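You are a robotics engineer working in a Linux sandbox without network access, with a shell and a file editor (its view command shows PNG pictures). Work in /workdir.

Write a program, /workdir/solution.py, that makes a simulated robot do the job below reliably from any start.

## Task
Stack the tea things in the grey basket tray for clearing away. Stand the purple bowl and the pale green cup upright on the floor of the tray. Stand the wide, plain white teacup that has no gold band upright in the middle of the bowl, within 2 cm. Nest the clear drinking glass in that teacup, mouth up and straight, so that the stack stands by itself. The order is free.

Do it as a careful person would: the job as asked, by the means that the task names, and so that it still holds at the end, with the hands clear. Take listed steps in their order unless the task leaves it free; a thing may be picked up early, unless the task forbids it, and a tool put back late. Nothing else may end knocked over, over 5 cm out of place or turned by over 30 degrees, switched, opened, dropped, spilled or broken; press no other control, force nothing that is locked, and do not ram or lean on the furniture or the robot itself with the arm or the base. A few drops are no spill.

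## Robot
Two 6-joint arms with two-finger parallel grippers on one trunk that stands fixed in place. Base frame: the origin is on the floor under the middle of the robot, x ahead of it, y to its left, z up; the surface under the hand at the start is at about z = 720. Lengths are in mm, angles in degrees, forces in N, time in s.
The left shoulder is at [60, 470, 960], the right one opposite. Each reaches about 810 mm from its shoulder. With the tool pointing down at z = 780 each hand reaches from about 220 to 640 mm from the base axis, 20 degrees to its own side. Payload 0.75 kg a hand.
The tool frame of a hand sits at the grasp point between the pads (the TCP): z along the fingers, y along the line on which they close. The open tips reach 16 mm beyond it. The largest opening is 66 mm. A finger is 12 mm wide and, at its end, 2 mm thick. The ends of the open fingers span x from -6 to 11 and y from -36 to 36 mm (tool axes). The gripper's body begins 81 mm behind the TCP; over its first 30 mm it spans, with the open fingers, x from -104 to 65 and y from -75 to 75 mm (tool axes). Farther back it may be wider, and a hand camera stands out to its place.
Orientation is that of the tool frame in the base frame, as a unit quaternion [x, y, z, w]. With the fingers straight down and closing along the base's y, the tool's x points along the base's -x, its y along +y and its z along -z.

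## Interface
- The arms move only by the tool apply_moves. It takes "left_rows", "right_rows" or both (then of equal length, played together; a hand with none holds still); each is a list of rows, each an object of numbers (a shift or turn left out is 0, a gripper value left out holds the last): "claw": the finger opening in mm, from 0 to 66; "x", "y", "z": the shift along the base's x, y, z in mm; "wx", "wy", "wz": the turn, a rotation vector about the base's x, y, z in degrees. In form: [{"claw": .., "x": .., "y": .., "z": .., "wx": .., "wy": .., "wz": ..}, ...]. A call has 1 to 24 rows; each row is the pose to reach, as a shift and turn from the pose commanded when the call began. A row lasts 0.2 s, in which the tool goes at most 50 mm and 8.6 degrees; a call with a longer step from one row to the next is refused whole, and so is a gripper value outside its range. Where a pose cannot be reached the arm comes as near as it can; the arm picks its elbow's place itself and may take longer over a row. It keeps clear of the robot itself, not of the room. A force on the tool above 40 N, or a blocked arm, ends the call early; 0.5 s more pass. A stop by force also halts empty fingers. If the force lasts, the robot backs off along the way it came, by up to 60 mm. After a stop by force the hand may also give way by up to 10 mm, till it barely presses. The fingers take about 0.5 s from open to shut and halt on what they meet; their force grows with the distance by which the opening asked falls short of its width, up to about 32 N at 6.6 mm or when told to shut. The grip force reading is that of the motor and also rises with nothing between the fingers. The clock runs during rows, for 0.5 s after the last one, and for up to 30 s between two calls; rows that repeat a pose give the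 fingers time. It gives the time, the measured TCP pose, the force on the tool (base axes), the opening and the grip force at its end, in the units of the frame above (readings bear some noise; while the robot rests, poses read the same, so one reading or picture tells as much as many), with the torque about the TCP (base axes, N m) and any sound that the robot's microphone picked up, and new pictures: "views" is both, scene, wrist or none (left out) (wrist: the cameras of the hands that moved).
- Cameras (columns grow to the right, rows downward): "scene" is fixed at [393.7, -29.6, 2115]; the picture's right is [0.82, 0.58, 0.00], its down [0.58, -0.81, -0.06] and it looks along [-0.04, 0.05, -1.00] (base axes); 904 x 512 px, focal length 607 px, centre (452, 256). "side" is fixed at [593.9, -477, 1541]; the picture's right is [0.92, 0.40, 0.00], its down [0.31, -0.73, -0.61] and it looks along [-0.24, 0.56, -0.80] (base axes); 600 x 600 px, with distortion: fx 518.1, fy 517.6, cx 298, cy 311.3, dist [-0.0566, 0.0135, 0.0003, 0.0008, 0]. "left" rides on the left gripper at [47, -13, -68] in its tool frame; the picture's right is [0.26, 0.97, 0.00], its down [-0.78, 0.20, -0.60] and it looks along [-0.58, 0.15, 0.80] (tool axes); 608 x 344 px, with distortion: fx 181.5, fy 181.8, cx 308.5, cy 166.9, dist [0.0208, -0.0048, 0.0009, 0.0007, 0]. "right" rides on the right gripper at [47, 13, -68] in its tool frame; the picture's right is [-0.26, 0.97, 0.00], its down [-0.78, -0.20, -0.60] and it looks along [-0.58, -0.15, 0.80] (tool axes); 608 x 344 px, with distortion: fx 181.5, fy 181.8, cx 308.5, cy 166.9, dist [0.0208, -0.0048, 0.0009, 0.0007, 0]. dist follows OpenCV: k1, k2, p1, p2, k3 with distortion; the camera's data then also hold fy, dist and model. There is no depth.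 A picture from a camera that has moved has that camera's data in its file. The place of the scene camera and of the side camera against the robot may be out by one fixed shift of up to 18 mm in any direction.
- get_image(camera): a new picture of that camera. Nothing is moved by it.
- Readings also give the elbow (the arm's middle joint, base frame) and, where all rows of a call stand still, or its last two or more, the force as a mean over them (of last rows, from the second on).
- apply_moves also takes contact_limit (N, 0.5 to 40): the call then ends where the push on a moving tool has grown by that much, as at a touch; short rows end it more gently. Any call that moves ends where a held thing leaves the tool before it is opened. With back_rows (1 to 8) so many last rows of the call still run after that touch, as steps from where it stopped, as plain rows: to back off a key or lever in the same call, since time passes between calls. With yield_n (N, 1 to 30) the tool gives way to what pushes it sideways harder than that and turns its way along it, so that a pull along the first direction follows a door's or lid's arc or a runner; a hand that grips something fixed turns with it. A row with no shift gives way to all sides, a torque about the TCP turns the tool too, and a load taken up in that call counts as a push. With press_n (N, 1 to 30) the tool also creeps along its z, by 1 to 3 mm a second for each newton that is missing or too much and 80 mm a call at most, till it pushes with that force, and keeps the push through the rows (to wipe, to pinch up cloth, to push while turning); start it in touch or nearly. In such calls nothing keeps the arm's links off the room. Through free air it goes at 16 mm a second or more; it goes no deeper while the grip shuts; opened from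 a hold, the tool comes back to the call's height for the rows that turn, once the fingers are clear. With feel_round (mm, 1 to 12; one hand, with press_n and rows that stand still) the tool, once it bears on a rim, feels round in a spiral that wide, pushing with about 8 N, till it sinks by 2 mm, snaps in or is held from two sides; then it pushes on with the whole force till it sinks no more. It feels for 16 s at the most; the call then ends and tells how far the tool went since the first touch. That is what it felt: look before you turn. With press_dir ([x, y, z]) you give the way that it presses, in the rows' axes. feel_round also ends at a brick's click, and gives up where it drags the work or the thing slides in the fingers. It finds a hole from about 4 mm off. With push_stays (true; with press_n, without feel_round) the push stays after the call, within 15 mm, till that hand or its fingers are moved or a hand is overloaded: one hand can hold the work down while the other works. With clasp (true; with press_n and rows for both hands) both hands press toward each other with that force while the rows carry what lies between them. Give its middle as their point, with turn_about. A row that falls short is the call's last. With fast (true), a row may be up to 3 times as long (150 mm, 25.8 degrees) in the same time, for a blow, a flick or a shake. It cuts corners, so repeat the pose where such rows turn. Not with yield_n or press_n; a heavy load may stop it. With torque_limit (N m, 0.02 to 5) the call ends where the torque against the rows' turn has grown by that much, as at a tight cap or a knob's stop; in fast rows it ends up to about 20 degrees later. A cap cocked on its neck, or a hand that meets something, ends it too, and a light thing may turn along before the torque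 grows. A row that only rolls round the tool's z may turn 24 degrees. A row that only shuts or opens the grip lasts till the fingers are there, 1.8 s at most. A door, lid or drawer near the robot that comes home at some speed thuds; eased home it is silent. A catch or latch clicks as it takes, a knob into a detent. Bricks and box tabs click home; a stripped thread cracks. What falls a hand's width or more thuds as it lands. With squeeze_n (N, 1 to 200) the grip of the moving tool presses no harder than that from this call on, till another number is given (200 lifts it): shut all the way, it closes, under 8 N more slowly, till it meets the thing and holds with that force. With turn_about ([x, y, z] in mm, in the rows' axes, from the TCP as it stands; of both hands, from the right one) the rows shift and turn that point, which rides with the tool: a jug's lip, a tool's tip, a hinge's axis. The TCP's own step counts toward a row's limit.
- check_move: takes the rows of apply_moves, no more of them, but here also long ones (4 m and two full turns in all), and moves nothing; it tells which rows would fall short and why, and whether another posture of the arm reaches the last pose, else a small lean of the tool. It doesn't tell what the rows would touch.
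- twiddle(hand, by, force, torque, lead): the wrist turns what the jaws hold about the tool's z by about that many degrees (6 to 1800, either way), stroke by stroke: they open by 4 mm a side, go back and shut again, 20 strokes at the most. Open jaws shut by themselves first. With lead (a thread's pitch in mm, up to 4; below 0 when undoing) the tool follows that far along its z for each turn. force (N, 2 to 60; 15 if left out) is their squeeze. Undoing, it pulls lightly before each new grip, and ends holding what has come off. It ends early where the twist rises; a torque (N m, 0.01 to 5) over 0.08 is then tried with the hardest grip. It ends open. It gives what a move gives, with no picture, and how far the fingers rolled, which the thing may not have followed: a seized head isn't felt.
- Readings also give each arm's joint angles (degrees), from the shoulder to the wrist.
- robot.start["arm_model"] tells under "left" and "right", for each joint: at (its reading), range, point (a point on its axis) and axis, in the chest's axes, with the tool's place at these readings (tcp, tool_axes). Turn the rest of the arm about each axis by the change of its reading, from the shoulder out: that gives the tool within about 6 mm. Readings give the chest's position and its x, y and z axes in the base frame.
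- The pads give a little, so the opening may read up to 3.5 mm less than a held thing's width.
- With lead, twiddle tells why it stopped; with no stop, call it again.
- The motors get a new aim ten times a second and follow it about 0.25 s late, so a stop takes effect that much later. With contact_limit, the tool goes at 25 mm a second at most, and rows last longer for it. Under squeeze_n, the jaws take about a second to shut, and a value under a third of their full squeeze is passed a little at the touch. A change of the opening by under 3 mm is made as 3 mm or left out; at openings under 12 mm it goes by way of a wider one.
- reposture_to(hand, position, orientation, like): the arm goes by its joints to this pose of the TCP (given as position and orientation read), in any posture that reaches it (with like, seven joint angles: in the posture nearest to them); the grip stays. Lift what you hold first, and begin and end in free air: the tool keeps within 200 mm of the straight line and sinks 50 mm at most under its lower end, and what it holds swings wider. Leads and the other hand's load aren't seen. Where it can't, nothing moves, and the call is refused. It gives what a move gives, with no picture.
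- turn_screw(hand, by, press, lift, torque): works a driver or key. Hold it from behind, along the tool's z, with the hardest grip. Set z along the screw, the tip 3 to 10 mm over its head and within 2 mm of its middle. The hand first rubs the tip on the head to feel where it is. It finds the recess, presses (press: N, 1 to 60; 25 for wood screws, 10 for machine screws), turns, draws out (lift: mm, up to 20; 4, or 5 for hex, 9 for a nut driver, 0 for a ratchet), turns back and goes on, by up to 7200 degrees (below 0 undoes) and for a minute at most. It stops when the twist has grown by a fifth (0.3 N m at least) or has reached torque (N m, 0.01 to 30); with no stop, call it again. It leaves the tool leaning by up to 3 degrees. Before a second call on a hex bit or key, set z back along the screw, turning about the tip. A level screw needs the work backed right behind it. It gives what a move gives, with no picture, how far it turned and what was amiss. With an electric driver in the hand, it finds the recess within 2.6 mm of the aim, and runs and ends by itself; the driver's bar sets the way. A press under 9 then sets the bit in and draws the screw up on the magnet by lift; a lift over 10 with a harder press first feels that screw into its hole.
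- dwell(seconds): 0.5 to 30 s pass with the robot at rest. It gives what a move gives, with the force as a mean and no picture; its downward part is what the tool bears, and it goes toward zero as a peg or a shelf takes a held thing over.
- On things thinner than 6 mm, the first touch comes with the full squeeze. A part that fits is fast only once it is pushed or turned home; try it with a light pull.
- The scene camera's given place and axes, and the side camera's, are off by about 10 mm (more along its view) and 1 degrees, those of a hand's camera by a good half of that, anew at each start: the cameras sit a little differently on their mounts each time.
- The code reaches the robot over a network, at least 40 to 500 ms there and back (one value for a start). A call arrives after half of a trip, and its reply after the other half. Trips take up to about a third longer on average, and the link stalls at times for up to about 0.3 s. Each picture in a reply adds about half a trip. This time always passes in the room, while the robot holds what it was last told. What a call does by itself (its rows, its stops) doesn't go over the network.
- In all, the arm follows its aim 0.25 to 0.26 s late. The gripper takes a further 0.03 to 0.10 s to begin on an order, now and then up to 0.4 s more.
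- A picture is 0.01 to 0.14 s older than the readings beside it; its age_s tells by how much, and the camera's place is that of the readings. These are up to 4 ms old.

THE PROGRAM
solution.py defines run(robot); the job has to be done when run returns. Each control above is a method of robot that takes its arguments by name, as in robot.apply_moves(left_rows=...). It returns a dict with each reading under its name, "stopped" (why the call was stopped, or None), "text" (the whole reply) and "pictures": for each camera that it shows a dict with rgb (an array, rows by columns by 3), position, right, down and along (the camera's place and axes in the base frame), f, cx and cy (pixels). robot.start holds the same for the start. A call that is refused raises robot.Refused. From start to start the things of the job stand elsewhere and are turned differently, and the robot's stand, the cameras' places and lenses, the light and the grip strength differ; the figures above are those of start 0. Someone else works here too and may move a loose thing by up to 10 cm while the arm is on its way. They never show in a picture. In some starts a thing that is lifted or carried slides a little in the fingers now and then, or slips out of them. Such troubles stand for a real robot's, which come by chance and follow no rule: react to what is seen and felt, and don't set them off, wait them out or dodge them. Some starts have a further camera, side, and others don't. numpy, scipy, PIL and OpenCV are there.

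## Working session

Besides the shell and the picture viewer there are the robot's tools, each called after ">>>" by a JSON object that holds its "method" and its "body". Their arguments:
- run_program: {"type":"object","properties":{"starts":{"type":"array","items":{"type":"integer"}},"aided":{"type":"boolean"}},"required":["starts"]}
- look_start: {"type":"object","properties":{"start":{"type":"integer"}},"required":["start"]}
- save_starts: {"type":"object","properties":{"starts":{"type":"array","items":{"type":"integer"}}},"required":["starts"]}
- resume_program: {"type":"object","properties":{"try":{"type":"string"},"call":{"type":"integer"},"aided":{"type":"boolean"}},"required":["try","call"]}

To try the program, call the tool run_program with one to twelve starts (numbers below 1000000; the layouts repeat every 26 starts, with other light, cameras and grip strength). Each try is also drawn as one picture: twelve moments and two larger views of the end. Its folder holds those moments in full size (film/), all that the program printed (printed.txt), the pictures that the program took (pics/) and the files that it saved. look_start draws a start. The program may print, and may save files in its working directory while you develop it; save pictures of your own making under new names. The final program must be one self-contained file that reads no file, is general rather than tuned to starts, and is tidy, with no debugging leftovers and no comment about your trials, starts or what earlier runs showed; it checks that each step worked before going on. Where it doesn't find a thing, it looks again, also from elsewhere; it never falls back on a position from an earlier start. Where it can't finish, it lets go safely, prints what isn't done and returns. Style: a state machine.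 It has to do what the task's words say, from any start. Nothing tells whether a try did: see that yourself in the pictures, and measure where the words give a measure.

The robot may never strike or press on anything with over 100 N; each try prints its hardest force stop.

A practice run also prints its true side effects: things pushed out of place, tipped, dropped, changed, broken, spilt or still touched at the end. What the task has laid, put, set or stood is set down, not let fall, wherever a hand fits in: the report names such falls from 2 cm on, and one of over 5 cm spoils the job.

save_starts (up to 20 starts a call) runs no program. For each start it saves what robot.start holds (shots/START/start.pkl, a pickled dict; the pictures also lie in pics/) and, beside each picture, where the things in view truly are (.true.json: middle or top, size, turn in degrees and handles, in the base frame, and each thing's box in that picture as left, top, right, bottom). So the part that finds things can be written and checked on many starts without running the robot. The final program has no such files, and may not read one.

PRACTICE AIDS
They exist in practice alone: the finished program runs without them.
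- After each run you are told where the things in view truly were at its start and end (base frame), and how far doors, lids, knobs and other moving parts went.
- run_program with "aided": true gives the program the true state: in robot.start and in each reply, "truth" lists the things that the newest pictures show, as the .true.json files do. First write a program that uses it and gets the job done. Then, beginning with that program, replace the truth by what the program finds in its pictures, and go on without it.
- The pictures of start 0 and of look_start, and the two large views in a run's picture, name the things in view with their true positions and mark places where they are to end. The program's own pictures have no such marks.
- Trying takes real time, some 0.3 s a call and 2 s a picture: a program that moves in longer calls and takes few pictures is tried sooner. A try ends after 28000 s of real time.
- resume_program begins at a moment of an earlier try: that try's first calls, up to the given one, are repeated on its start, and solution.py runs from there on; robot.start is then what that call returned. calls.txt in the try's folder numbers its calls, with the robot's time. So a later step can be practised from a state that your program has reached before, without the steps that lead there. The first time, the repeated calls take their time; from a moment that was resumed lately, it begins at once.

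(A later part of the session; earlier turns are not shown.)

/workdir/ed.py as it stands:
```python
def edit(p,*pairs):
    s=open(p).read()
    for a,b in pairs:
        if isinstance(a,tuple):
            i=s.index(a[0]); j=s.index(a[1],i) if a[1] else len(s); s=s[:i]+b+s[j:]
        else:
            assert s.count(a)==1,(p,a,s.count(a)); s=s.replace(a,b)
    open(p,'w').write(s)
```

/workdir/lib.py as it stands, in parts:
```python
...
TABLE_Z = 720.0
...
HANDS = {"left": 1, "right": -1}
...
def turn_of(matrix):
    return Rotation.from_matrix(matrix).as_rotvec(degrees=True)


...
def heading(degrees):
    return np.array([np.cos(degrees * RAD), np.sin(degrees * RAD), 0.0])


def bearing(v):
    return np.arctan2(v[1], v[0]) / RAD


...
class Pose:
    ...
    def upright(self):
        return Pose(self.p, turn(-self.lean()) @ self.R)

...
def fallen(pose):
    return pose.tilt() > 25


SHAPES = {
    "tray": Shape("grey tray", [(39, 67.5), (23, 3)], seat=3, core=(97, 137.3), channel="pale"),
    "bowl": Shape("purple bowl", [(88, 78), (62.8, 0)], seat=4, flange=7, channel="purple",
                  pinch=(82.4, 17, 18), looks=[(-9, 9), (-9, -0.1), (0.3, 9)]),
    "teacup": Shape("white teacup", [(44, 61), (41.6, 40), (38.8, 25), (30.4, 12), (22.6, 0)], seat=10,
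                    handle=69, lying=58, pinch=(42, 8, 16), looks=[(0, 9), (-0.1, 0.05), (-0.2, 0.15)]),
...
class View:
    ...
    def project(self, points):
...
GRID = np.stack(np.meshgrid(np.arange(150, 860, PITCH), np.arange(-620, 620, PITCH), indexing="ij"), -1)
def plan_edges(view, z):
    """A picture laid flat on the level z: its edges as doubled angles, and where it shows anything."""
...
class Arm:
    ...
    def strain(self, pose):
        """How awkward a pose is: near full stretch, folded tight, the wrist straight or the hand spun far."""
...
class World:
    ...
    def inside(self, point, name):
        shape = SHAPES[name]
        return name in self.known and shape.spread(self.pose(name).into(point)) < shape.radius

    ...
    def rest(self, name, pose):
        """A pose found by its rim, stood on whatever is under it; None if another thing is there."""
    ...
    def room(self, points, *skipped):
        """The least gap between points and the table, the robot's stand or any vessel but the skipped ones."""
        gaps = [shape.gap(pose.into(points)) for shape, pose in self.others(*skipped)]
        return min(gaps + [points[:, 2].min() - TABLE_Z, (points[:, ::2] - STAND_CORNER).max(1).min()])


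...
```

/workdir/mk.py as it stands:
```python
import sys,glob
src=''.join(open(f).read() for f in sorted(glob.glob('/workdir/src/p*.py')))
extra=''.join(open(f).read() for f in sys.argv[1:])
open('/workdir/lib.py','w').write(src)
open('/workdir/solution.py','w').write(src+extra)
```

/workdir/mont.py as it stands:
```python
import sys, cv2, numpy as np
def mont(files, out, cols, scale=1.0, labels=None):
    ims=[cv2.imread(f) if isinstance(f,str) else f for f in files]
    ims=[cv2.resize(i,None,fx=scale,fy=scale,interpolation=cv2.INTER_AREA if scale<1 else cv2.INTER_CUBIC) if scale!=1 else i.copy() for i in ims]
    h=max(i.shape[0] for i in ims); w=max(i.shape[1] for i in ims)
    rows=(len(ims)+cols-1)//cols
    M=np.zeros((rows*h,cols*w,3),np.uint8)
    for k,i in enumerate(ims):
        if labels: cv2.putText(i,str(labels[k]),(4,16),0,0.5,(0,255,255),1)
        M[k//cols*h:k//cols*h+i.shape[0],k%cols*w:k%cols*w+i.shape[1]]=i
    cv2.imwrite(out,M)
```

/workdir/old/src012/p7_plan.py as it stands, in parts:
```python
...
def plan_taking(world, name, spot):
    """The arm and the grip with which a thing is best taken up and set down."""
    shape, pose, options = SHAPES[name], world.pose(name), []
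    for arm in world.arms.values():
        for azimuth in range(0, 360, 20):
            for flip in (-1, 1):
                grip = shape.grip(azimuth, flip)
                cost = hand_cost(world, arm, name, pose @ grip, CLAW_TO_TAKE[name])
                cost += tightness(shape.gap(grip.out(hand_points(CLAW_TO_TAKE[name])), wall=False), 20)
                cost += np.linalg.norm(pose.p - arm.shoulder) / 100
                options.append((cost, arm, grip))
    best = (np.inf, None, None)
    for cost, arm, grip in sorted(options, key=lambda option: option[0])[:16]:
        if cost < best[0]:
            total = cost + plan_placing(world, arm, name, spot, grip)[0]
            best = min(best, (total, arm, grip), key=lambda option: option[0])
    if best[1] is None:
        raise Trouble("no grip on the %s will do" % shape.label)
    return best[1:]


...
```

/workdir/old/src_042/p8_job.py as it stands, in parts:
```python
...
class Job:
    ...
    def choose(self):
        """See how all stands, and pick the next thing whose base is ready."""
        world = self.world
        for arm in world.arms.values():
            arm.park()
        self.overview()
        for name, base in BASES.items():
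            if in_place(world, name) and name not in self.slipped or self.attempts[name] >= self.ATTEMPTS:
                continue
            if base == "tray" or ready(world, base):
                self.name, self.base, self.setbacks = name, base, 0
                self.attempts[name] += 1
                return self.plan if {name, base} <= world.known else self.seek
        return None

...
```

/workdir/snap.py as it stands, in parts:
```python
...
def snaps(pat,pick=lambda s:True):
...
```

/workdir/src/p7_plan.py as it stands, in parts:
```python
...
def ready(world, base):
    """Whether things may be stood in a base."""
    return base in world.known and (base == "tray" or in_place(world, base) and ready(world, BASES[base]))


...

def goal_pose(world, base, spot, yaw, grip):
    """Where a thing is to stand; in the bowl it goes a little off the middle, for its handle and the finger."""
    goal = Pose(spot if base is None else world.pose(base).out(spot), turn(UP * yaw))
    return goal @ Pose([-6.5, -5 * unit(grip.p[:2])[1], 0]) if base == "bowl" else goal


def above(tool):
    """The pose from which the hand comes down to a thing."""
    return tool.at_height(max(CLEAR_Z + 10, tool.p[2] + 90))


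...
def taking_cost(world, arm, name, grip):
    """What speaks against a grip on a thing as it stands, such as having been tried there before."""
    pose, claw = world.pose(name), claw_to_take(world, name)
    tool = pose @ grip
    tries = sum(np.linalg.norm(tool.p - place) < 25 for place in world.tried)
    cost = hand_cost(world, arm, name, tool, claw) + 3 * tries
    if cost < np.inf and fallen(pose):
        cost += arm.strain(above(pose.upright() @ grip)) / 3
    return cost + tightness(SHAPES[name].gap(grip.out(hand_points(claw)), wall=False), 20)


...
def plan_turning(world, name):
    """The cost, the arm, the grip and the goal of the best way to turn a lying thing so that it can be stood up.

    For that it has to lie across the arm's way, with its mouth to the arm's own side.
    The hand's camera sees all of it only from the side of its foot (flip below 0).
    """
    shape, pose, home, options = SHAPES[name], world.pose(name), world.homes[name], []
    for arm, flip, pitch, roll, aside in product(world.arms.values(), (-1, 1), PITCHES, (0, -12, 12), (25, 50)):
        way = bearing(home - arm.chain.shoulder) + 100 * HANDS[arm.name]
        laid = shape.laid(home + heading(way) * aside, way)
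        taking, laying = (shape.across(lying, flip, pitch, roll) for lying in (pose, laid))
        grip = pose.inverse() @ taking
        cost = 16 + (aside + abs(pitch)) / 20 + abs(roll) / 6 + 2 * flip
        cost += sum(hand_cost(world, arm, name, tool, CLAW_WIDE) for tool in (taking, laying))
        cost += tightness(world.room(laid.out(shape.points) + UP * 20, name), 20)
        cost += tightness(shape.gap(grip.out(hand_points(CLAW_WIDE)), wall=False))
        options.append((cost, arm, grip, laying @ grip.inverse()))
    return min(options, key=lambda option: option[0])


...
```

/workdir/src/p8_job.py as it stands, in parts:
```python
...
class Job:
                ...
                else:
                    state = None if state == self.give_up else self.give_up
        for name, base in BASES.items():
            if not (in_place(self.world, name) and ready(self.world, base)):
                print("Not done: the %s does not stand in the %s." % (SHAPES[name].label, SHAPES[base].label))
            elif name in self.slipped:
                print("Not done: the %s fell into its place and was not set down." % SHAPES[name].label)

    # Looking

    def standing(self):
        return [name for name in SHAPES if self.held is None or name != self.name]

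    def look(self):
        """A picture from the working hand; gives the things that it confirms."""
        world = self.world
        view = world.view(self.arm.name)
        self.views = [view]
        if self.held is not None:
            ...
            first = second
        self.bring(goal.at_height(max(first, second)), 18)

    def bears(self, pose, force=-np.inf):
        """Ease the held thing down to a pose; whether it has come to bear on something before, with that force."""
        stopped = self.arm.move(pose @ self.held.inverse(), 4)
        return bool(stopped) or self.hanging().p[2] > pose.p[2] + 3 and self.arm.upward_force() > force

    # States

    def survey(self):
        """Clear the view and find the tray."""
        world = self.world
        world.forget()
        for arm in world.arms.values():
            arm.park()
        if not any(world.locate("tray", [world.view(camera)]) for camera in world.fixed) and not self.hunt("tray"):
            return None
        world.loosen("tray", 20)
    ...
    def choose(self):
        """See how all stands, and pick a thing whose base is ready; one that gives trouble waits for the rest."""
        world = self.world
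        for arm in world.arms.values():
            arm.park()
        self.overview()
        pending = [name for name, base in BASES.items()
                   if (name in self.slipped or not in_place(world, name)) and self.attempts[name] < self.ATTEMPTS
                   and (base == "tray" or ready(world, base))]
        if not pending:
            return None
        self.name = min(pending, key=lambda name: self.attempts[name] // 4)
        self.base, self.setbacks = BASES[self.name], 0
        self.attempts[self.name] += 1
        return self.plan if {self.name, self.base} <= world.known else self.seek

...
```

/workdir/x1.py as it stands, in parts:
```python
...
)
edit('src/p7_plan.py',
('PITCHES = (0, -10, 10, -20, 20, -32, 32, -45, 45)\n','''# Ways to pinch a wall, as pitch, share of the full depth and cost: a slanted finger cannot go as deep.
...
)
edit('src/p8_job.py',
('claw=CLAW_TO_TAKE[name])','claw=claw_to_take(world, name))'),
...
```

```bash
cd /workdir && cat > q2.py <<'E'
from snap import *
ims=[]
for pat in ('044_start175/','044_start176/','044_start177/','044_start178/','044_start179/','044_start180/','043_start173/','043_start163/'):
    for s,w,v in snaps(pat,lambda s:s['camera']=='scene' and s['state']=='choose' and s['name']=='bowl'):
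        field,shown=plan_edges(v,TABLE_Z+40)
        level=np.dstack([GRID,np.full(GRID.shape[:2],TABLE_Z+40)])
        plan=cv2.remap(v.rgb,v.project(level).astype(np.float32),None,cv2.INTER_LINEAR)
        im=((plan[...,::-1]/255.)**.6*255).astype(np.uint8)
        im[np.abs(field)>0.8]=(0,255,255); im[np.abs(field)>0.9]=(0,0,255)
        ims.append(np.ascontiguousarray(im[::-1,::-1])); break
mont(ims,'/workdir/v/a.png',3,1,[str(i) for i in range(len(ims))])
E
python3 q2.py
```

```text
(no output)
```

View /workdir/v/a.png

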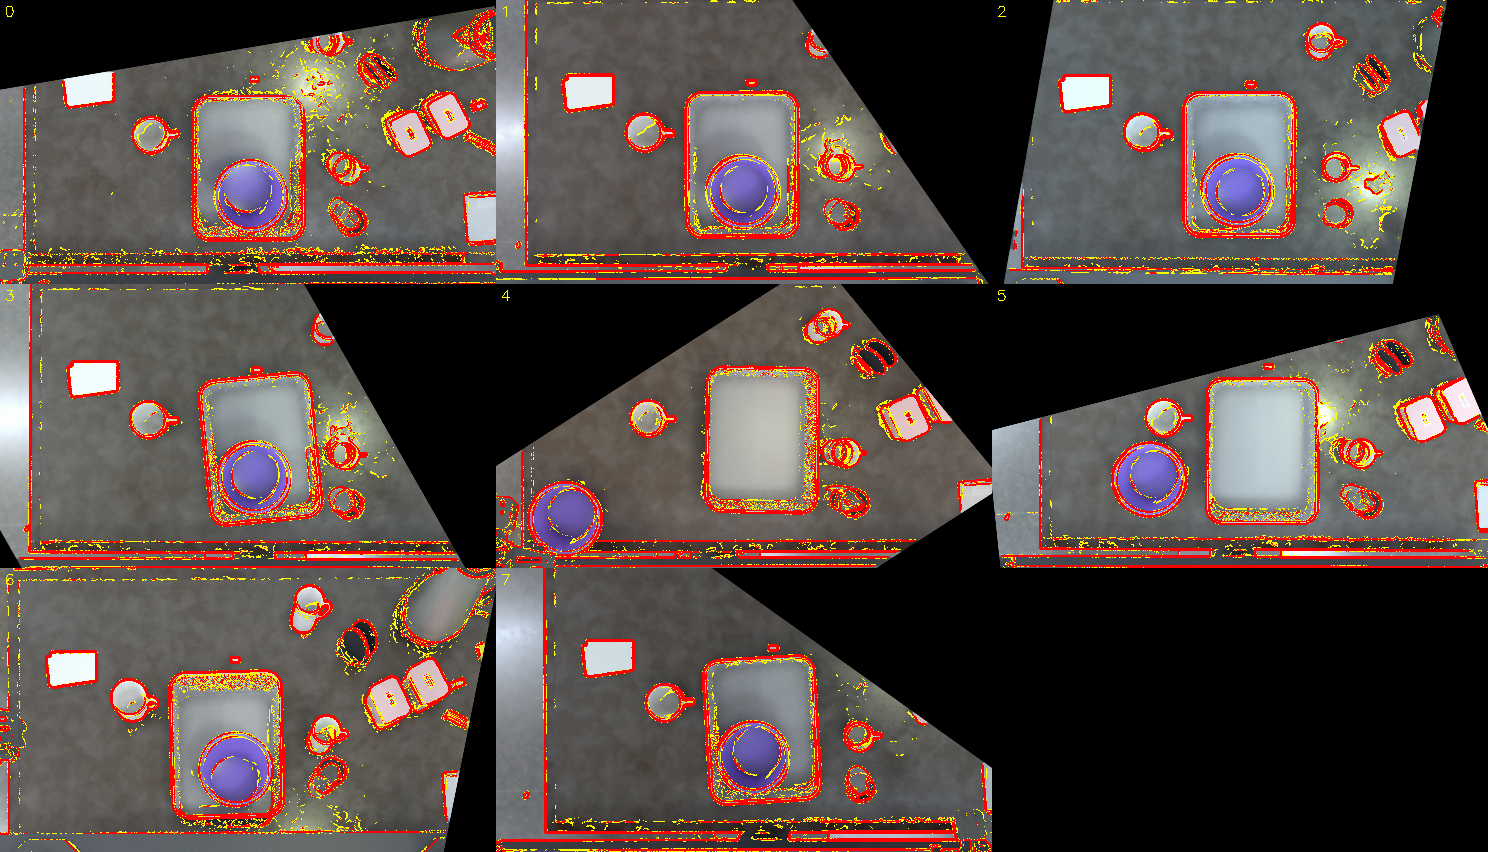

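```bash
cd /workdir && python3 - <<'E'
from ed import edit
edit('src/p7_plan.py',
 ('''def goal_pose(world''','''def clear_spot(world, arm):
    """The nearest place from which a thing has been taken: there a hand may slant low over the table."""
    return min(world.homes.values(), key=arm.distance)


def goal_pose(world'''),
 ('''        cost += arm.strain(above(pose.upright() @ grip)) / 3
''','''        cost += arm.strain(above(pose.upright() @ grip)) / 3
        cost += max(0, np.linalg.norm((pose.p - clear_spot(world, arm))[:2]) - 70) / 8
'''),
 ('''    shape, pose, home, options = SHAPES[name], world.pose(name), world.homes[name], []
''','''    shape, pose, options = SHAPES[name], world.pose(name), []
'''),
 ('''        way = bearing(home - arm.chain.shoulder) + 100 * HANDS[arm.name]
        laid = shape.laid(home + heading(way) * aside, way)
''','''        spot = clear_spot(world, arm)
        way = bearing(spot - arm.chain.shoulder) + 100 * HANDS[arm.name]
        laid = shape.laid(spot + heading(way) * aside, way)
'''))
edit('src/p8_job.py',
 ('''"""See how all stands, and pick a thing whose base is ready; one that gives trouble waits for the rest."""''','''"""See how all stands, and pick the next thing whose base is ready."""'''),
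 ("min(pending, key=lambda name: self.attempts[name] // 4)","min(pending, key=self.turn_of)"),
 ('''    # States

''','''    # States

'''),
 ('''    # Looking

''','''    def turn_of(self, name):
        """A thing that gives trouble or lies on the table waits till the others have made room."""
        pose = self.world.pose(name)
        return self.attempts[name] // 4, fallen(pose) and not self.world.inside(pose.p, "tray")

    # Looking

'''))
E
python3 mk.py devtools.py topplec.py
```

```text
(no output)
```

>>> {"method": "run_program", "body": {"starts": [175,176,177,178,179,180], "aided": true}}

```text
start 175: the program ran to its end; ended at 587 s after 248 calls; force stops 0; side effects: none; picture: runs/045_start175/film.png
truly, at the start (base frame, mm): purple plastic bowl middle [302.0, 379.0, 760.0], turned 95.0 degrees; grey basket tray top [440.0, 0.0, 723.0], turned -90.0 degrees; gold-banded cup middle [435.0, -254.0, 755.0], turned -90.0 degrees; teacup middle [520.0, 228.0, 751.0], turned -90.0 degrees; purple tub top [302.0, 379.0, 724.0], turned 95.0 degrees; drinking glass middle [320.0, -240.0, 774.0], turned -90.0 degrees; teacup top [520.0, 240.0, 727.0], turned -90.0 degrees; grey basket tray middle [440.0, 0.0, 754.0], turned -90.0 degrees; small paper scrap middle [654.0, -23.0, 721.0], its own corners [[649.0, -12.0, 721.0], [649.0, -34.0, 721.0], [659.0, -34.0, 721.0], [659.0, -12.0, 720.0]], 100% lying open
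truly, at the end (base frame, mm): purple plastic bowl middle [376.0, -6.0, 763.0], turned -74.0 degrees; grey basket tray top [440.0, 0.0, 723.0], turned -90.0 degrees; gold-banded cup middle [516.0, -51.0, 758.0], turned 77.0 degrees; teacup middle [376.0, -14.0, 758.0], turned -117.0 degrees; purple tub top [376.0, -6.0, 727.0], turned -74.0 degrees; drinking glass middle [382.0, -3.0, 793.0], turned 2.0 degrees; teacup top [381.0, -3.0, 734.0], turned -117.0 degrees; left zip lip middle [231.0, -595.0, 723.0], turned -86.0 degrees; clear zip bag middle [298.0, -650.0, 727.0]; pink tea box lid middle [520.0, -405.0, 765.0], turned 25.0 degrees; middle zip lip middle [235.0, -655.0, 723.0], turned -86.0 degrees; pink tea box middle [520.0, -405.0, 743.0], turned 25.0 degrees; pink sugar box lid middle [565.0, -500.0, 765.0], turned 28.0 degrees; right zip lip middle [239.0, -714.0, 723.0], turned -86.0 degrees; bag clip catch middle [505.0, -572.0, 725.0], turned to -0.0 degrees (shut 0.0, open 35.0); bag clip arm middle [482.0, -613.0, 725.0], turned to 0.0 degrees (shut 0.0, open 70.0)
truly, parts that move: bag clip catch turns from 0 (shut) to 35 (open) degrees: -0 at the start, -0 to -0 on the way, -0 at the end; bag clip arm turns from 0 (shut) to 70 (open) degrees: 0 at the start, 0 to 0 on the way, 0 at the end
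approach: the purple bowl is not where it was
lift: staged fall

start 176: the program ran to its end; ended at 701 s after 342 calls; force stops 0; side effects: cup tipped; picture: runs/045_start176/film.png
truly, at the start (base frame, mm): purple plastic bowl middle [290.0, 263.0, 760.0], turned -8.0 degrees; grey basket tray top [440.0, 0.0, 723.0], turned -90.0 degrees; gold-banded cup middle [435.0, -254.0, 755.0], turned -90.0 degrees; teacup middle [520.0, 228.0, 751.0], turned -90.0 degrees; purple tub top [290.0, 263.0, 724.0], turned -8.0 degrees; drinking glass middle [320.0, -240.0, 774.0], turned -90.0 degrees; teacup top [520.0, 240.0, 727.0], turned -90.0 degrees; grey basket tray middle [440.0, 0.0, 754.0], turned -90.0 degrees; small paper scrap middle [654.0, -23.0, 721.0], its own corners [[649.0, -12.0, 721.0], [649.0, -34.0, 721.0], [659.0, -34.0, 721.0], [659.0, -12.0, 720.0]], 100% lying open; pink tea box lid middle [520.0, -405.0, 765.0], turned 25.0 degrees
truly, at the end (base frame, mm): purple plastic bowl middle [377.0, -5.0, 763.0], turned -131.0 degrees; grey basket tray top [440.0, 0.0, 723.0], turned -90.0 degrees; gold-banded cup middle [329.0, -275.0, 745.0], turned -147.0 degrees; teacup middle [377.0, -12.0, 758.0], turned -120.0 degrees; purple tub top [377.0, -5.0, 727.0], turned -131.0 degrees; drinking glass middle [384.0, -1.0, 793.0], turned 1.0 degrees; teacup top [383.0, -2.0, 734.0], turned -120.0 degrees; left zip lip middle [231.0, -595.0, 723.0], turned -86.0 degrees; clear zip bag middle [298.0, -650.0, 727.0]; middle zip lip middle [235.0, -655.0, 723.0], turned -86.0 degrees; pink tea box lid middle [520.0, -405.0, 765.0], turned 25.0 degrees; pink tea box middle [520.0, -405.0, 743.0], turned 25.0 degrees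; pink sugar box lid middle [565.0, -500.0, 765.0], turned 28.0 degrees; right zip lip middle [239.0, -714.0, 723.0], turned -86.0 degrees; bag clip catch middle [505.0, -572.0, 725.0], turned to -0.0 degrees (shut 0.0, open 35.0); bag clip arm middle [482.0, -613.0, 725.0], turned to 0.0 degrees (shut 0.0, open 70.0)
truly, parts that move: bag clip catch turns from 0 (shut) to 35 (open) degrees: -0 at the start, -0 to -0 on the way, -0 at the end; bag clip arm turns from 0 (shut) to 70 (open) degrees: 0 at the start, 0 to 0 on the way, 0 at the end; kettle lid turns from 0 (shut) to 82 (open) degrees: -0 at the start, -0 to -0 on the way, -0 at the end
lift: staged fall
Not done: the pale green cup does not stand in the grey tray.

start 177: the program ran to its end; ended at 587 s after 265 calls; force stops 1, the hardest at 41 N; side effects: none; picture: runs/045_start177/film.png
truly, at the start (base frame, mm): purple plastic bowl middle [349.0, 276.0, 760.0], turned 6.0 degrees; grey basket tray top [440.0, 0.0, 723.0], turned -90.0 degrees; gold-banded cup middle [435.0, -254.0, 755.0], turned -90.0 degrees; teacup middle [520.0, 228.0, 751.0], turned -90.0 degrees; purple tub top [349.0, 276.0, 724.0], turned 6.0 degrees; drinking glass middle [320.0, -240.0, 774.0], turned -90.0 degrees; teacup top [520.0, 240.0, 727.0], turned -90.0 degrees; grey basket tray middle [440.0, 0.0, 754.0], turned -90.0 degrees; paper napkin middle [627.0, 404.0, 725.0], its own corners [[582.0, 457.0, 724.0], [599.0, 340.0, 725.0], [672.0, 350.0, 725.0], [656.0, 467.0, 725.0]], 100% lying open; paper napkin middle [630.0, 407.0, 724.0], its own corners [[587.0, 462.0, 724.0], [599.0, 344.0, 724.0], [673.0, 352.0, 724.0], [660.0, 469.0, 724.0]], 100% lying open; paper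 napkin middle [636.0, 399.0, 724.0], its own corners [[599.0, 458.0, 724.0], [599.0, 340.0, 724.0], [673.0, 340.0, 724.0], [673.0, 458.0, 724.0]], 100% lying open; pink tea box lid middle [520.0, -405.0, 765.0], turned 25.0 degrees
truly, at the end (base frame, mm): purple plastic bowl middle [376.0, 4.0, 763.0], turned -114.0 degrees; grey basket tray top [440.0, 0.0, 723.0], turned -90.0 degrees; gold-banded cup middle [504.0, -49.0, 758.0], turned 131.0 degrees; teacup middle [374.0, -4.0, 758.0], turned -119.0 degrees; purple tub top [376.0, 4.0, 727.0], turned -114.0 degrees; drinking glass middle [381.0, 6.0, 793.0], turned 13.0 degrees; teacup top [380.0, 6.0, 734.0], turned -119.0 degrees; left zip lip middle [231.0, -595.0, 723.0], turned -86.0 degrees; clear zip bag middle [298.0, -650.0, 727.0]; pink tea box lid middle [525.0, -391.0, 765.0], turned 25.0 degrees; middle zip lip middle [235.0, -655.0, 723.0], turned -86.0 degrees; pink tea box middle [525.0, -391.0, 743.0], turned 25.0 degrees; pink sugar box lid middle [565.0, -500.0, 765.0], turned 28.0 degrees; bag clip catch middle [505.0, -572.0, 725.0], turned to -0.0 degrees (shut 0.0, open 35.0); bag clip arm middle [482.0, -613.0, 725.0], turned to 0.0 degrees (shut 0.0, open 70.0); right zip lip middle [239.0, -714.0, 723.0], turned -86.0 degrees
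truly, parts that move: bag clip catch turns from 0 (shut) to 35 (open) degrees: -0 at the start, -0 to -0 on the way, -0 at the end; bag clip arm turns from 0 (shut) to 70 (open) degrees: 0 at the start, 0 to 0 on the way, 0 at the end
lift: staged fall
take: the right arm was stopped: stopped in row 6 (right hand): the force on the tool passed its limit at 41 N (the readings are from after the stop); the commanded pose is now the measured one
approach: the pale green cup is not where it was

start 178: the program ran to its end; ended at 888 s after 384 calls; force stops 1, the hardest at 40 N; side effects: none; picture: runs/045_start178/film.png
truly, at the start (base frame, mm): purple plastic bowl middle [361.0, 234.0, 760.0], turned -96.0 degrees; grey basket tray top [449.0, -35.0, 723.0], turned 96.0 degrees; gold-banded cup middle [435.0, -254.0, 755.0], turned -90.0 degrees; teacup middle [520.0, 228.0, 751.0], turned -90.0 degrees; purple tub top [361.0, 234.0, 724.0], turned -96.0 degrees; drinking glass middle [320.0, -240.0, 774.0], turned -90.0 degrees; teacup top [520.0, 240.0, 727.0], turned -90.0 degrees; grey basket tray middle [449.0, -35.0, 754.0], turned 96.0 degrees; paper napkin middle [627.0, 403.0, 725.0], its own corners [[582.0, 457.0, 724.0], [599.0, 340.0, 725.0], [672.0, 350.0, 725.0], [656.0, 467.0, 725.0]], 100% lying open; paper napkin middle [630.0, 407.0, 724.0], its own corners [[587.0, 461.0, 724.0], [599.0, 344.0, 724.0], [673.0, 352.0, 724.0], [661.0, 469.0, 724.0]], 100% lying open; paper napkin middle [636.0, 399.0, 724.0], its own corners [[600.0, 458.0, 724.0], [599.0, 340.0, 724.0], [673.0, 340.0, 724.0], [674.0, 458.0, 724.0]], 100% lying open
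truly, at the end (base frame, mm): purple plastic bowl middle [383.0, -20.0, 763.0], turned -97.0 degrees; grey basket tray top [449.0, -35.0, 723.0], turned 96.0 degrees; gold-banded cup middle [522.0, -72.0, 758.0], turned 74.0 degrees; teacup middle [383.0, -33.0, 758.0], turned -134.0 degrees; purple tub top [383.0, -20.0, 727.0], turned -97.0 degrees; drinking glass middle [392.0, -24.0, 793.0], turned -58.0 degrees; teacup top [392.0, -24.0, 734.0], turned -134.0 degrees; left zip lip middle [231.0, -595.0, 723.0], turned -86.0 degrees; pink tea box lid middle [516.0, -389.0, 765.0], turned 27.0 degrees; clear zip bag middle [298.0, -650.0, 727.0]; middle zip lip middle [235.0, -655.0, 723.0], turned -86.0 degrees; pink tea box middle [516.0, -389.0, 743.0], turned 27.0 degrees; pink sugar box lid middle [565.0, -500.0, 765.0], turned 28.0 degrees; bag clip arm middle [482.0, -614.0, 725.0], turned to 0.0 degrees (shut 0.0, open 70.0); right zip lip middle [239.0, -714.0, 723.0], turned -86.0 degrees; yellow bag clip middle [483.0, -619.0, 725.0], turned 62.0 degrees
truly, parts that move: bag clip arm turns from 0 (shut) to 70 (open) degrees: 0 at the start, 0 to 0 on the way, 0 at the end; bag clip catch turns from 0 (shut) to 35 (open) degrees: -0 at the start, -0 to -0 on the way, -0 at the end
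lift: staged fall
approach: the drinking glass is not where it was
approach: the drinking glass is not where it was
approach: the drinking glass is not where it was
approach: the drinking glass is not where it was
take: the right arm was stopped: stopped in row 2 (right hand): the force on the tool passed its limit at 40 N (the readings are from after the stop); the commanded pose is now the measured one
approach: the pale green cup is not where it was
approach: the pale green cup is not where it was

start 179: the program ran to its end; ended at 554 s after 312 calls; force stops 0; side effects: none; picture: runs/045_start179/film.png
truly, at the start (base frame, mm): purple plastic bowl middle [324.0, 368.0, 760.0], turned -151.0 degrees; grey basket tray top [467.0, -37.0, 723.0], turned -91.0 degrees; gold-banded cup middle [435.0, -254.0, 755.0], turned -90.0 degrees; teacup middle [520.0, 228.0, 751.0], turned -90.0 degrees; purple tub top [324.0, 368.0, 724.0], turned -151.0 degrees; drinking glass middle [320.0, -240.0, 774.0], turned -90.0 degrees; teacup top [520.0, 240.0, 727.0], turned -90.0 degrees; grey basket tray middle [467.0, -37.0, 754.0], turned -91.0 degrees
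truly, at the end (base frame, mm): purple plastic bowl middle [401.0, -13.0, 763.0], turned 90.0 degrees; grey basket tray top [467.0, -37.0, 723.0], turned -91.0 degrees; gold-banded cup middle [537.0, -106.0, 758.0], turned -40.0 degrees; teacup middle [400.0, -23.0, 758.0], turned -132.0 degrees; purple tub top [401.0, -13.0, 727.0], turned 90.0 degrees; drinking glass middle [408.0, -14.0, 793.0], turned 7.0 degrees; teacup top [408.0, -14.0, 734.0], turned -132.0 degrees; left zip lip middle [231.0, -595.0, 723.0], turned -86.0 degrees; pink tea box lid middle [520.0, -405.0, 765.0], turned 25.0 degrees; clear zip bag middle [298.0, -650.0, 727.0]; middle zip lip middle [235.0, -655.0, 723.0], turned -86.0 degrees; pink tea box middle [520.0, -405.0, 743.0], turned 25.0 degrees; pink sugar box lid middle [565.0, -500.0, 765.0], turned 28.0 degrees; right zip lip middle [239.0, -714.0, 723.0], turned -86.0 degrees; pink sugar box middle [565.0, -500.0, 743.0], turned 28.0 degrees
truly, parts that move: bag clip arm turns from 0 (shut) to 70 (open) degrees: 0 at the start, 0 to 0 on the way, 0 at the end; bag clip catch turns from 0 (shut) to 35 (open) degrees: -0 at the start, -0 to -0 on the way, -0 at the end; kettle lid turns from 0 (shut) to 82 (open) degrees: -0 at the start, -0 to -0 on the way, -0 at the end
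approach: the purple bowl is not where it was
lift: staged fall
set_down: the pale green cup rests on something
set_down: the pale green cup rests on something
set_down: the pale green cup rests on something
set_down: the pale green cup rests on something
check: the pale green cup is not where it was

start 180: the program ran to its end; ended at 538 s after 291 calls; force stops 8, the hardest at 54 N; side effects: cup tipped; picture: runs/045_start180/film.png
truly, at the start (base frame, mm): purple plastic bowl middle [320.0, 282.0, 760.0], turned -33.0 degrees; grey basket tray top [440.0, -50.0, 723.0], turned -90.0 degrees; gold-banded cup middle [435.0, -304.0, 755.0], turned -90.0 degrees; teacup middle [520.0, 178.0, 751.0], turned -90.0 degrees; purple tub top [320.0, 282.0, 724.0], turned -33.0 degrees; drinking glass middle [320.0, -290.0, 774.0], turned -90.0 degrees; teacup top [520.0, 190.0, 727.0], turned -90.0 degrees; grey basket tray middle [440.0, -50.0, 754.0], turned -90.0 degrees; small paper scrap middle [654.0, -73.0, 721.0], its own corners [[649.0, -62.0, 721.0], [649.0, -84.0, 721.0], [659.0, -84.0, 721.0], [659.0, -62.0, 720.0]], 100% lying open
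truly, at the end (base frame, mm): purple plastic bowl middle [373.0, -30.0, 763.0], turned -157.0 degrees; grey basket tray top [440.0, -50.0, 723.0], turned -90.0 degrees; gold-banded cup middle [507.0, -323.0, 755.0], turned 136.0 degrees; teacup middle [370.0, -39.0, 758.0], turned -133.0 degrees; purple tub top [373.0, -30.0, 727.0], turned -157.0 degrees; drinking glass middle [378.0, -30.0, 793.0], turned 16.0 degrees; teacup top [378.0, -30.0, 734.0], turned -133.0 degrees; pink tea box lid middle [520.0, -455.0, 765.0], turned 25.0 degrees; left zip lip middle [231.0, -645.0, 723.0], turned -86.0 degrees; pink tea box middle [520.0, -455.0, 743.0], turned 25.0 degrees; clear zip bag middle [298.0, -700.0, 727.0]; middle zip lip middle [235.0, -705.0, 723.0], turned -86.0 degrees; pink sugar box lid middle [565.0, -550.0, 765.0], turned 28.0 degrees; bag clip catch middle [505.0, -622.0, 725.0], turned to -0.0 degrees (shut 0.0, open 35.0); pink sugar box middle [565.0, -550.0, 743.0], turned 28.0 degrees; bag clip arm middle [482.0, -664.0, 725.0], turned to 0.0 degrees (shut 0.0, open 70.0)
truly, parts that move: bag clip catch turns from 0 (shut) to 35 (open) degrees: -0 at the start, -0 to -0 on the way, -0 at the end; bag clip arm turns from 0 (shut) to 70 (open) degrees: 0 at the start, 0 to 0 on the way, 0 at the end; kettle lid turns from 0 (shut) to 82 (open) degrees: -0 at the start, -0 to -0 on the way, -0 at the end
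lift: staged fall
turn_round: the right arm was stopped: stopped in row 7 (right hand): the held thing left the tool; the commanded pose is now the measured one
take: the right arm was stopped: stopped in row 4 (right hand): the force on the tool passed its limit at 40 N (the readings are from after the stop); the commanded pose is now the measured one
take: the right arm was stopped: stopped in row 4 (right hand): the force on the tool passed its limit at 43 N (the readings are from after the stop); the commanded pose is now the measured one
take: the right arm was stopped: stopped in row 7 (right hand): the force on the tool passed its limit at 41 N (the readings are from after the stop); the commanded pose is now the measured one
take: the right arm was stopped: stopped in row 4 (right hand): the force on the tool passed its limit at 40 N (the readings are from after the stop); the commanded pose is now the measured one
take: the right arm was stopped: stopped in row 5 (right hand): the force on the tool passed its limit at 50 N (the readings are from after the stop); the commanded pose is now the measured one
take: the right arm was stopped: stopped in row 5 (right hand): the force on the tool passed its limit at 53 N (the readings are from after the stop); the commanded pose is now the measured one
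take: the right arm was stopped: stopped in row 4 (right hand): the force on the tool passed its limit at 46 N (the readings are from after the stop); the commanded pose is now the measured one
take: the right arm was stopped: stopped in row 6 (right hand): the force on the tool passed its limit at 54 N (the readings are from after the stop); the commanded pose is now the measured one
Not done: the pale green cup does not stand in the grey tray.
```

```bash
cd /workdir && for s in 176 180 177 178 179; do awk '/STAGED/{f=1} f' runs/045_start$s/trace.txt | awk '/ == /{n=$4} n=="cup"||/locate cup/' | grep -v -E "guess|fit#" | grep -E "TROUBLE|== (regroup|let_down)| grip|locate cup| w [0-9.]+ TRUE|STOP" | cut -c1-140 | head -40; echo; done
```

```text
 83  locate cup 4 True [ 473.6 -248.1  750.5   51.6   72.   -99.7] TRUE [ 495.1 -270.   690. ] tilt 87 yaw -124.0
147  grip right [ 0.4  0.8 15.2] laid pitch -67
157  w 59.2 TRUE [ 498.9 -269.8  690. ] tilt 86 yaw -123.0
162  w 59.2 TRUE [ 341.  -263.9  690. ] tilt 86 yaw -146.0
164  w 66.0 TRUE [ 341.  -263.9  690. ] tilt 87 yaw -146.0
169  locate cup 3 True [ 329.3 -234.8  749.6   74.    45.7  114.2] TRUE [ 341.  -263.9  690. ] tilt 87 yaw -146.0
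169  grip right [-0.1 -0.  15.4] laid pitch -87
178  w 59.8 TRUE [ 344.  -261.9  689. ] tilt 86 yaw -146.0
183  w 59.8 TRUE [ 341.2 -265.1  689. ] tilt 86 yaw -147.0
185  w 66.0 TRUE [ 341.3 -266.3  690. ] tilt 87 yaw -148.0
190  locate cup 3 True [ 330.  -236.3  749.7   74.7   44.2  112.6] TRUE [ 341.3 -266.3  690. ] tilt 87 yaw -148.0
190  grip right [-0.1 -0.  15.4] laid pitch -87
199  w 59.5 TRUE [ 342.  -263.9  688. ] tilt 83 yaw -146.0
204  w 59.2 TRUE [ 340.  -265.9  688. ] tilt 83 yaw -146.0
206  w 66.0 TRUE [ 341.2 -268.1  690. ] tilt 87 yaw -147.0
211  locate cup 3 True [ 330.2 -237.9  749.7   74.    45.3  113.4] TRUE [ 341.2 -268.1  690. ] tilt 87 yaw -147.0
211  grip right [-0.1 -0.  15.4] laid pitch -87
221  w 58.6 TRUE [ 345.7 -269.5  690. ] tilt 87 yaw -144.0
227  w 57.7 TRUE [ 343.9 -267.7  690. ] tilt 87 yaw -145.0
229  w 66.0 TRUE [ 342.7 -268.5  690. ] tilt 87 yaw -144.0
234  locate cup 3 True [ 330.3 -239.2  749.6   72.1   48.1  119.5] TRUE [ 342.7 -268.5  690. ] tilt 87 yaw -144.0
234  grip right [-0.1 -0.  15.4] laid pitch -87
243  w 59.2 TRUE [ 344.6 -269.3  690. ] tilt 87 yaw -143.0
248  w 58.9 TRUE [ 341.  -266.9  690. ] tilt 87 yaw -146.0
250  w 66.0 TRUE [ 341.  -266.9  690. ] tilt 87 yaw -146.0
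255  locate cup 3 True [ 329.6 -237.2  749.5   73.3   46.3  114.2] TRUE [ 341.  -266.9  690. ] tilt 87 yaw -146.0
255  grip right [-0.1 -0.  15.4] laid pitch -87
264  w 59.8 TRUE [ 343.  -265.9  689. ] tilt 86 yaw -146.0
270  w 59.8 TRUE [ 339.3 -266.3  689. ] tilt 85 yaw -148.0
272  w 66.0 TRUE [ 339.  -266.9  690. ] tilt 87 yaw -146.0
277  locate cup 3 True [ 328.  -236.6  749.5   73.3   46.2  114.1] TRUE [ 339.  -266.9  690. ] tilt 87 yaw -146.0
277  grip right [-0.1 -0.  15.4] laid pitch -87
286  w 59.2 TRUE [ 340.4 -265.1  688. ] tilt 82 yaw -142.0
292  w 58.0 TRUE [ 342.9 -265.7  690. ] tilt 86 yaw -145.0
294  w 66.0 TRUE [ 342.9 -267.7  690. ] tilt 87 yaw -145.0
299  locate cup 3 True [ 330.7 -237.7  749.6   72.4   47.4  115.1] TRUE [ 342.9 -267.7  690. ] tilt 87 yaw -145.0
299  grip right [-0.1 -0.  15.4] laid pitch -87
308  w 59.5 TRUE [ 342.7 -266.5  689. ] tilt 85 yaw -144.0
313  w 59.5 TRUE [ 339.  -263.9  689. ] tilt 84 yaw -146.0
315  w 66.0 TRUE [ 339.2 -265.1  690. ] tilt 87 yaw -147.0

 84  locate cup 4 True [ 473.1 -305.3  751.8   49.9   71.6  -94.9] TRUE [ 501.9 -318.8  690. ] tilt 87 yaw -123.0
150  grip right [ 0.   0.  15.4] laid pitch -89
160  w 58.5 TRUE [ 502.9 -317.8  690. ] tilt 87 yaw -123.0
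163   move right [ 480.7 -311.7  855.3] v 14 err [  4.5   1.6 -24.9   0.1  -0.5  -0.1] F [5.5 1.6 0.6] w 0.0 elb 83 j6 58 STOP stopped in ro
163 !! TROUBLE turn_round the right arm was stopped: stopped in row 7 (right hand): the held thing left the tool; the commanded pose is now 
173  locate cup 4 True [ 504.2 -336.8  711.4    1.8    1.   132. ] TRUE [ 505.3 -336.3  720. ] tilt 180 yaw 135.0
173  grip right [-28.4  13.6  51.5]  pitch 0
183   move right [ 515.  -367.6  758.4] v 8 err [ 4.1 -0.5 47.2  0.4 -1.2  0. ] F [ 3.5 -1.1  2.7] w 27.9 elb 85 j6 -2 STOP stopped in row 4
183 !! TROUBLE take the right arm was stopped: stopped in row 4 (right hand): the force on the tool passed its limit at 40 N (the readings a
188  grip right [-29.7 -10.4  51.5]  pitch 0
198   move right [ 534.4 -352.5  756.2] v 8 err [ 6.4  0.2 49.   0.8 -1.8 -0.1] F [3.7 0.  3.3] w 28.2 elb 77 j6 -46 STOP stopped in row 4 (
198 !! TROUBLE take the right arm was stopped: stopped in row 4 (right hand): the force on the tool passed its limit at 43 N (the readings a
203  grip right [-2.4 31.4 51.5]  pitch 0
212   move right [ 487.1 -363.4  760.2] v 8 err [ 5.7  2.3 45.9  0.1 -1.8  0.4] F [-4.1 -1.5  1.1] w 24.8 elb 94 j6 60 STOP stopped in row 7
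212 !! TROUBLE take the right arm was stopped: stopped in row 7 (right hand): the force on the tool passed its limit at 41 N (the readings a
217  grip right [-10.4 -29.7  51.5]  pitch -0
227   move right [ 541.2 -326.8  754.6] v 8 err [ 5.5  5.3 48.7  0.6 -1.2 -0.2] F [2.  0.1 1. ] w 27.9 elb 71 j6 78 STOP stopped in row 4 (r
227 !! TROUBLE take the right arm was stopped: stopped in row 4 (right hand): the force on the tool passed its limit at 40 N (the readings a
232  grip right [-29.7 -10.4  51.5]  pitch 0
242   move right [ 540.1 -351.5  755.8] v 8 err [ 6.7  2.1 49.1  0.6 -1.8 -0.1] F [0.9 0.  1.5] w 27.9 elb 74 j6 -46 STOP stopped in row 5 (
242 !! TROUBLE take the right arm was stopped: stopped in row 5 (right hand): the force on the tool passed its limit at 50 N (the readings a
247  grip right [-23.9  20.5  51.5]  pitch 0
258   move right [ 514.7 -367.7  758.5] v 8 err [ 8.4  0.5 47.3  0.4 -1.8 -0. ] F [1.5 0.1 3.3] w 27.5 elb 85 j6 13 STOP stopped in row 5 (r
258 !! TROUBLE take the right arm was stopped: stopped in row 5 (right hand): the force on the tool passed its limit at 53 N (the readings a
263  grip right [-10.4 -29.7  51.5]  pitch -0
273   move right [ 542.8 -327.   754.6] v 8 err [ 7.4  3.  49.1  0.6 -1.4 -0. ] F [0.1 0.5 1.7] w 27.9 elb 70 j6 77 STOP stopped in row 4 (r
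273 !! TROUBLE take the right arm was stopped: stopped in row 4 (right hand): the force on the tool passed its limit at 46 N (the readings a
278  grip right [ 5.8 30.9 51.5]  pitch 0
286   move right [ 488.7 -356.5  760.1] v 8 err [ 5.2  2.1 45.1  0.5 -1.5 -0.1] F [-1.7 -1.6  1.5] w 24.5 elb 93 j6 76 STOP stopped in row 6
286 !! TROUBLE take the right arm was stopped: stopped in row 6 (right hand): the force on the tool passed its limit at 54 N (the readings a

 86  locate cup 4 True [ 462.4 -254.6  750.7   50.5   71.   -96.1] TRUE [ 491.9 -269.8  690. ] tilt 87 yaw -123.0
149  grip right [ 0.7  1.3 14.9] laid pitch -51
158  w 58.0 TRUE [ 491.9 -269.8  690. ] tilt 87 yaw -123.0
164  w 58.0 TRUE [ 342.9 -271.7  690. ] tilt 85 yaw -145.0
166  w 66.0 TRUE [ 344.  -272.9  690. ] tilt 87 yaw -146.0
171  locate cup 3 True [ 323.2 -245.3  750.9   74.8   45.9 -118.5] TRUE [ 344.  -272.9  690. ] tilt 87 yaw -146.0
171  grip right [-26.5  17.3  64.9]  pitch -45
181   move right [ 383.8 -283.4  749. ] v 8 err [16.1 -3.6 19.3 -0.2 -3.2 -1.4] F [0.2 2.2 3.3] w 28.1 elb 106 j6 37 STOP stopped in row 6 (
181 !! TROUBLE take the right arm was stopped: stopped in row 6 (right hand): the force on the tool passed its limit at 41 N (the readings a
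186  grip right [-26.5  17.3  64.9]  pitch -45
190 !! TROUBLE approach the pale green cup is not where it was
201  locate cup 4 True [ 321.2 -245.4  749.5   66.9   53.4 -110.3] TRUE [ 345.1 -269.7  690. ] tilt 87 yaw -140.0
201  grip right [  6.5 -30.9  61.5]  pitch 45
212  w 8.0 TRUE [ 342.3 -265.9  688. ] tilt 82 yaw -130.0
227  w 7.3 TRUE [ 441.9 -238.2  720. ] tilt 2 yaw 123.0
229  w 24.3 TRUE [ 441.9 -237.2  720. ] tilt 0 yaw 123.0
234  locate cup 3 True [ 441.1 -240.7  720.3   -2.2    0.4  124. ] TRUE [ 441.9 -237.2  720. ] tilt 0 yaw 123.0
234  grip right [-23.9  20.6  57.3]  pitch -10
243  w 2.8 TRUE [ 444.8 -238.8  720. ] tilt 0 yaw 118.0
257  w 2.8 TRUE [513.1 -61.3 723. ] tilt 1 yaw 129.0
259  w 23.8 TRUE [513.5 -59.9 723. ] tilt 0 yaw 131.0

 90  locate cup 4 True [ 461.9 -259.2  750.9   38.7   78.1  -86.3] TRUE [ 497.1 -273.9  690. ] tilt 87 yaw -115.0
200  grip right [ 0.5  0.8 15.2] laid pitch -66
209  w 59.0 TRUE [ 495.9 -274.8  690. ] tilt 87 yaw -114.0
215  w 60.1 TRUE [ 451.1 -267.9  688. ] tilt 82 yaw -155.0
217  w 66.0 TRUE [ 451.1 -272.9  690. ] tilt 87 yaw -155.0
222  locate cup 3 True [ 432.1 -240.4  751.3   80.    34.2 -127.1] TRUE [ 451.1 -272.9  690. ] tilt 87 yaw -155.0
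222  grip right [-30.1   9.8  64.9]  pitch -45
234   move right [ 488.6 -288.2  759.9] v 8 err [ 9.3  0.  16.8  0.6 -2.9  0.4] F [-4.5 -0.4  1.9] w 27.9 elb 93 j6 22 STOP stopped in row 2
234 !! TROUBLE take the right arm was stopped: stopped in row 2 (right hand): the force on the tool passed its limit at 40 N (the readings a
239  grip right [-26.5  17.3  64.9]  pitch -45
243 !! TROUBLE approach the pale green cup is not where it was
253  locate cup 4 True [ 431.3 -241.1  751.2   70.4   48.  -115.2] TRUE [ 456.7 -270.5  690. ] tilt 87 yaw -144.0
283  grip right [ 0.8  1.3 14.9] laid pitch -52
295  w 60.8 TRUE [ 460.2 -268.1  690. ] tilt 86 yaw -147.0
300  w 60.8 TRUE [ 355.7 -277.   690. ] tilt 85 yaw -151.0
302  w 66.0 TRUE [ 356.8 -278.2  690. ] tilt 87 yaw -152.0
307  locate cup 3 True [ 336.5 -246.6  751.7   78.2   37.2 -125. ] TRUE [ 356.8 -278.2  690. ] tilt 87 yaw -152.0
307  grip right [-28.4  14.   61.9]  pitch 32
310 !! TROUBLE approach the pale green cup is not where it was
321  locate cup 4 True [ 335.6 -246.8  751.4   76.    37.4 -124.4] TRUE [ 356.8 -278.2  690. ] tilt 87 yaw -152.0
321  grip right [  6.5 -30.9  61.5]  pitch 45
332  w 8.1 TRUE [ 352.6 -274.3  687. ] tilt 82 yaw -143.0
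346  w 7.5 TRUE [ 438.9 -240.4  718. ] tilt 7 yaw 128.0
348  w 24.4 TRUE [ 437.7 -236.6  720. ] tilt 0 yaw 127.0
353  locate cup 3 True [ 433.8 -234.   720.8   -1.    -0.3  128. ] TRUE [ 437.7 -236.6  720. ] tilt 0 yaw 127.0
353  grip right [-30.9   5.8  51.5]  pitch -0
362  w 3.2 TRUE [ 437.7 -237.6  720. ] tilt 0 yaw 127.0
376  w 3.1 TRUE [518.  -86.9 722. ] tilt 1 yaw 74.0
378  w 24.1 TRUE [518.  -85.9 723. ] tilt 0 yaw 74.0

 97  locate cup 4 True [ 467.4 -251.   752.2   44.    75.5  -89.9] TRUE [ 498.8 -264.2  690. ] tilt 87 yaw -118.0
158  grip right [ 0.7  1.3 14.9] laid pitch -53
169  w 58.7 TRUE [ 498.8 -264.2  690. ] tilt 87 yaw -118.0
175  w 58.0 TRUE [ 345.  -267.9  691. ] tilt 86 yaw -146.0
177  w 65.9 TRUE [ 344.2 -270.1  690. ] tilt 87 yaw -147.0
182  locate cup 3 True [ 323.7 -242.4  752.    76.    45.    68.6] TRUE [ 344.2 -270.1  690. ] tilt 87 yaw -147.0
182  grip right [-20.9  23.8  61.9]  pitch 32
192  w 5.8 TRUE [ 341.9 -269.7  690. ] tilt 86 yaw -145.0
206 !! TROUBLE set_down the pale green cup rests on something
206 == regroup cup cpu 33
222 !! TROUBLE set_down the pale green cup rests on something
222 == regroup cup cpu 35
237 !! TROUBLE set_down the pale green cup rests on something
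237 == regroup cup cpu 37
253 !! TROUBLE set_down the pale green cup rests on something
253 == regroup cup cpu 39
268  w 3.6 TRUE [ 434.4 -251.9  710. ] tilt 29 yaw -136.0
270  w 23.4 TRUE [ 425.6 -263.3  720. ] tilt 0 yaw -143.0
271 !! TROUBLE check the pale green cup is not where it was
281  locate cup 4 True [ 423.5 -265.5  721.9   -1.3   -0.3 -144. ] TRUE [ 425.6 -263.3  720. ] tilt 0 yaw -143.0
281  grip right [-23.9 -20.6  57.3]  pitch -10
290  w 3.2 TRUE [ 428.9 -259.5  720. ] tilt 0 yaw -139.0
304  w 2.9 TRUE [525.1 -96.5 723. ] tilt 2 yaw -41.0
306  w 24.1 TRUE [525.9 -96.7 723. ] tilt 0 yaw -40.0
```

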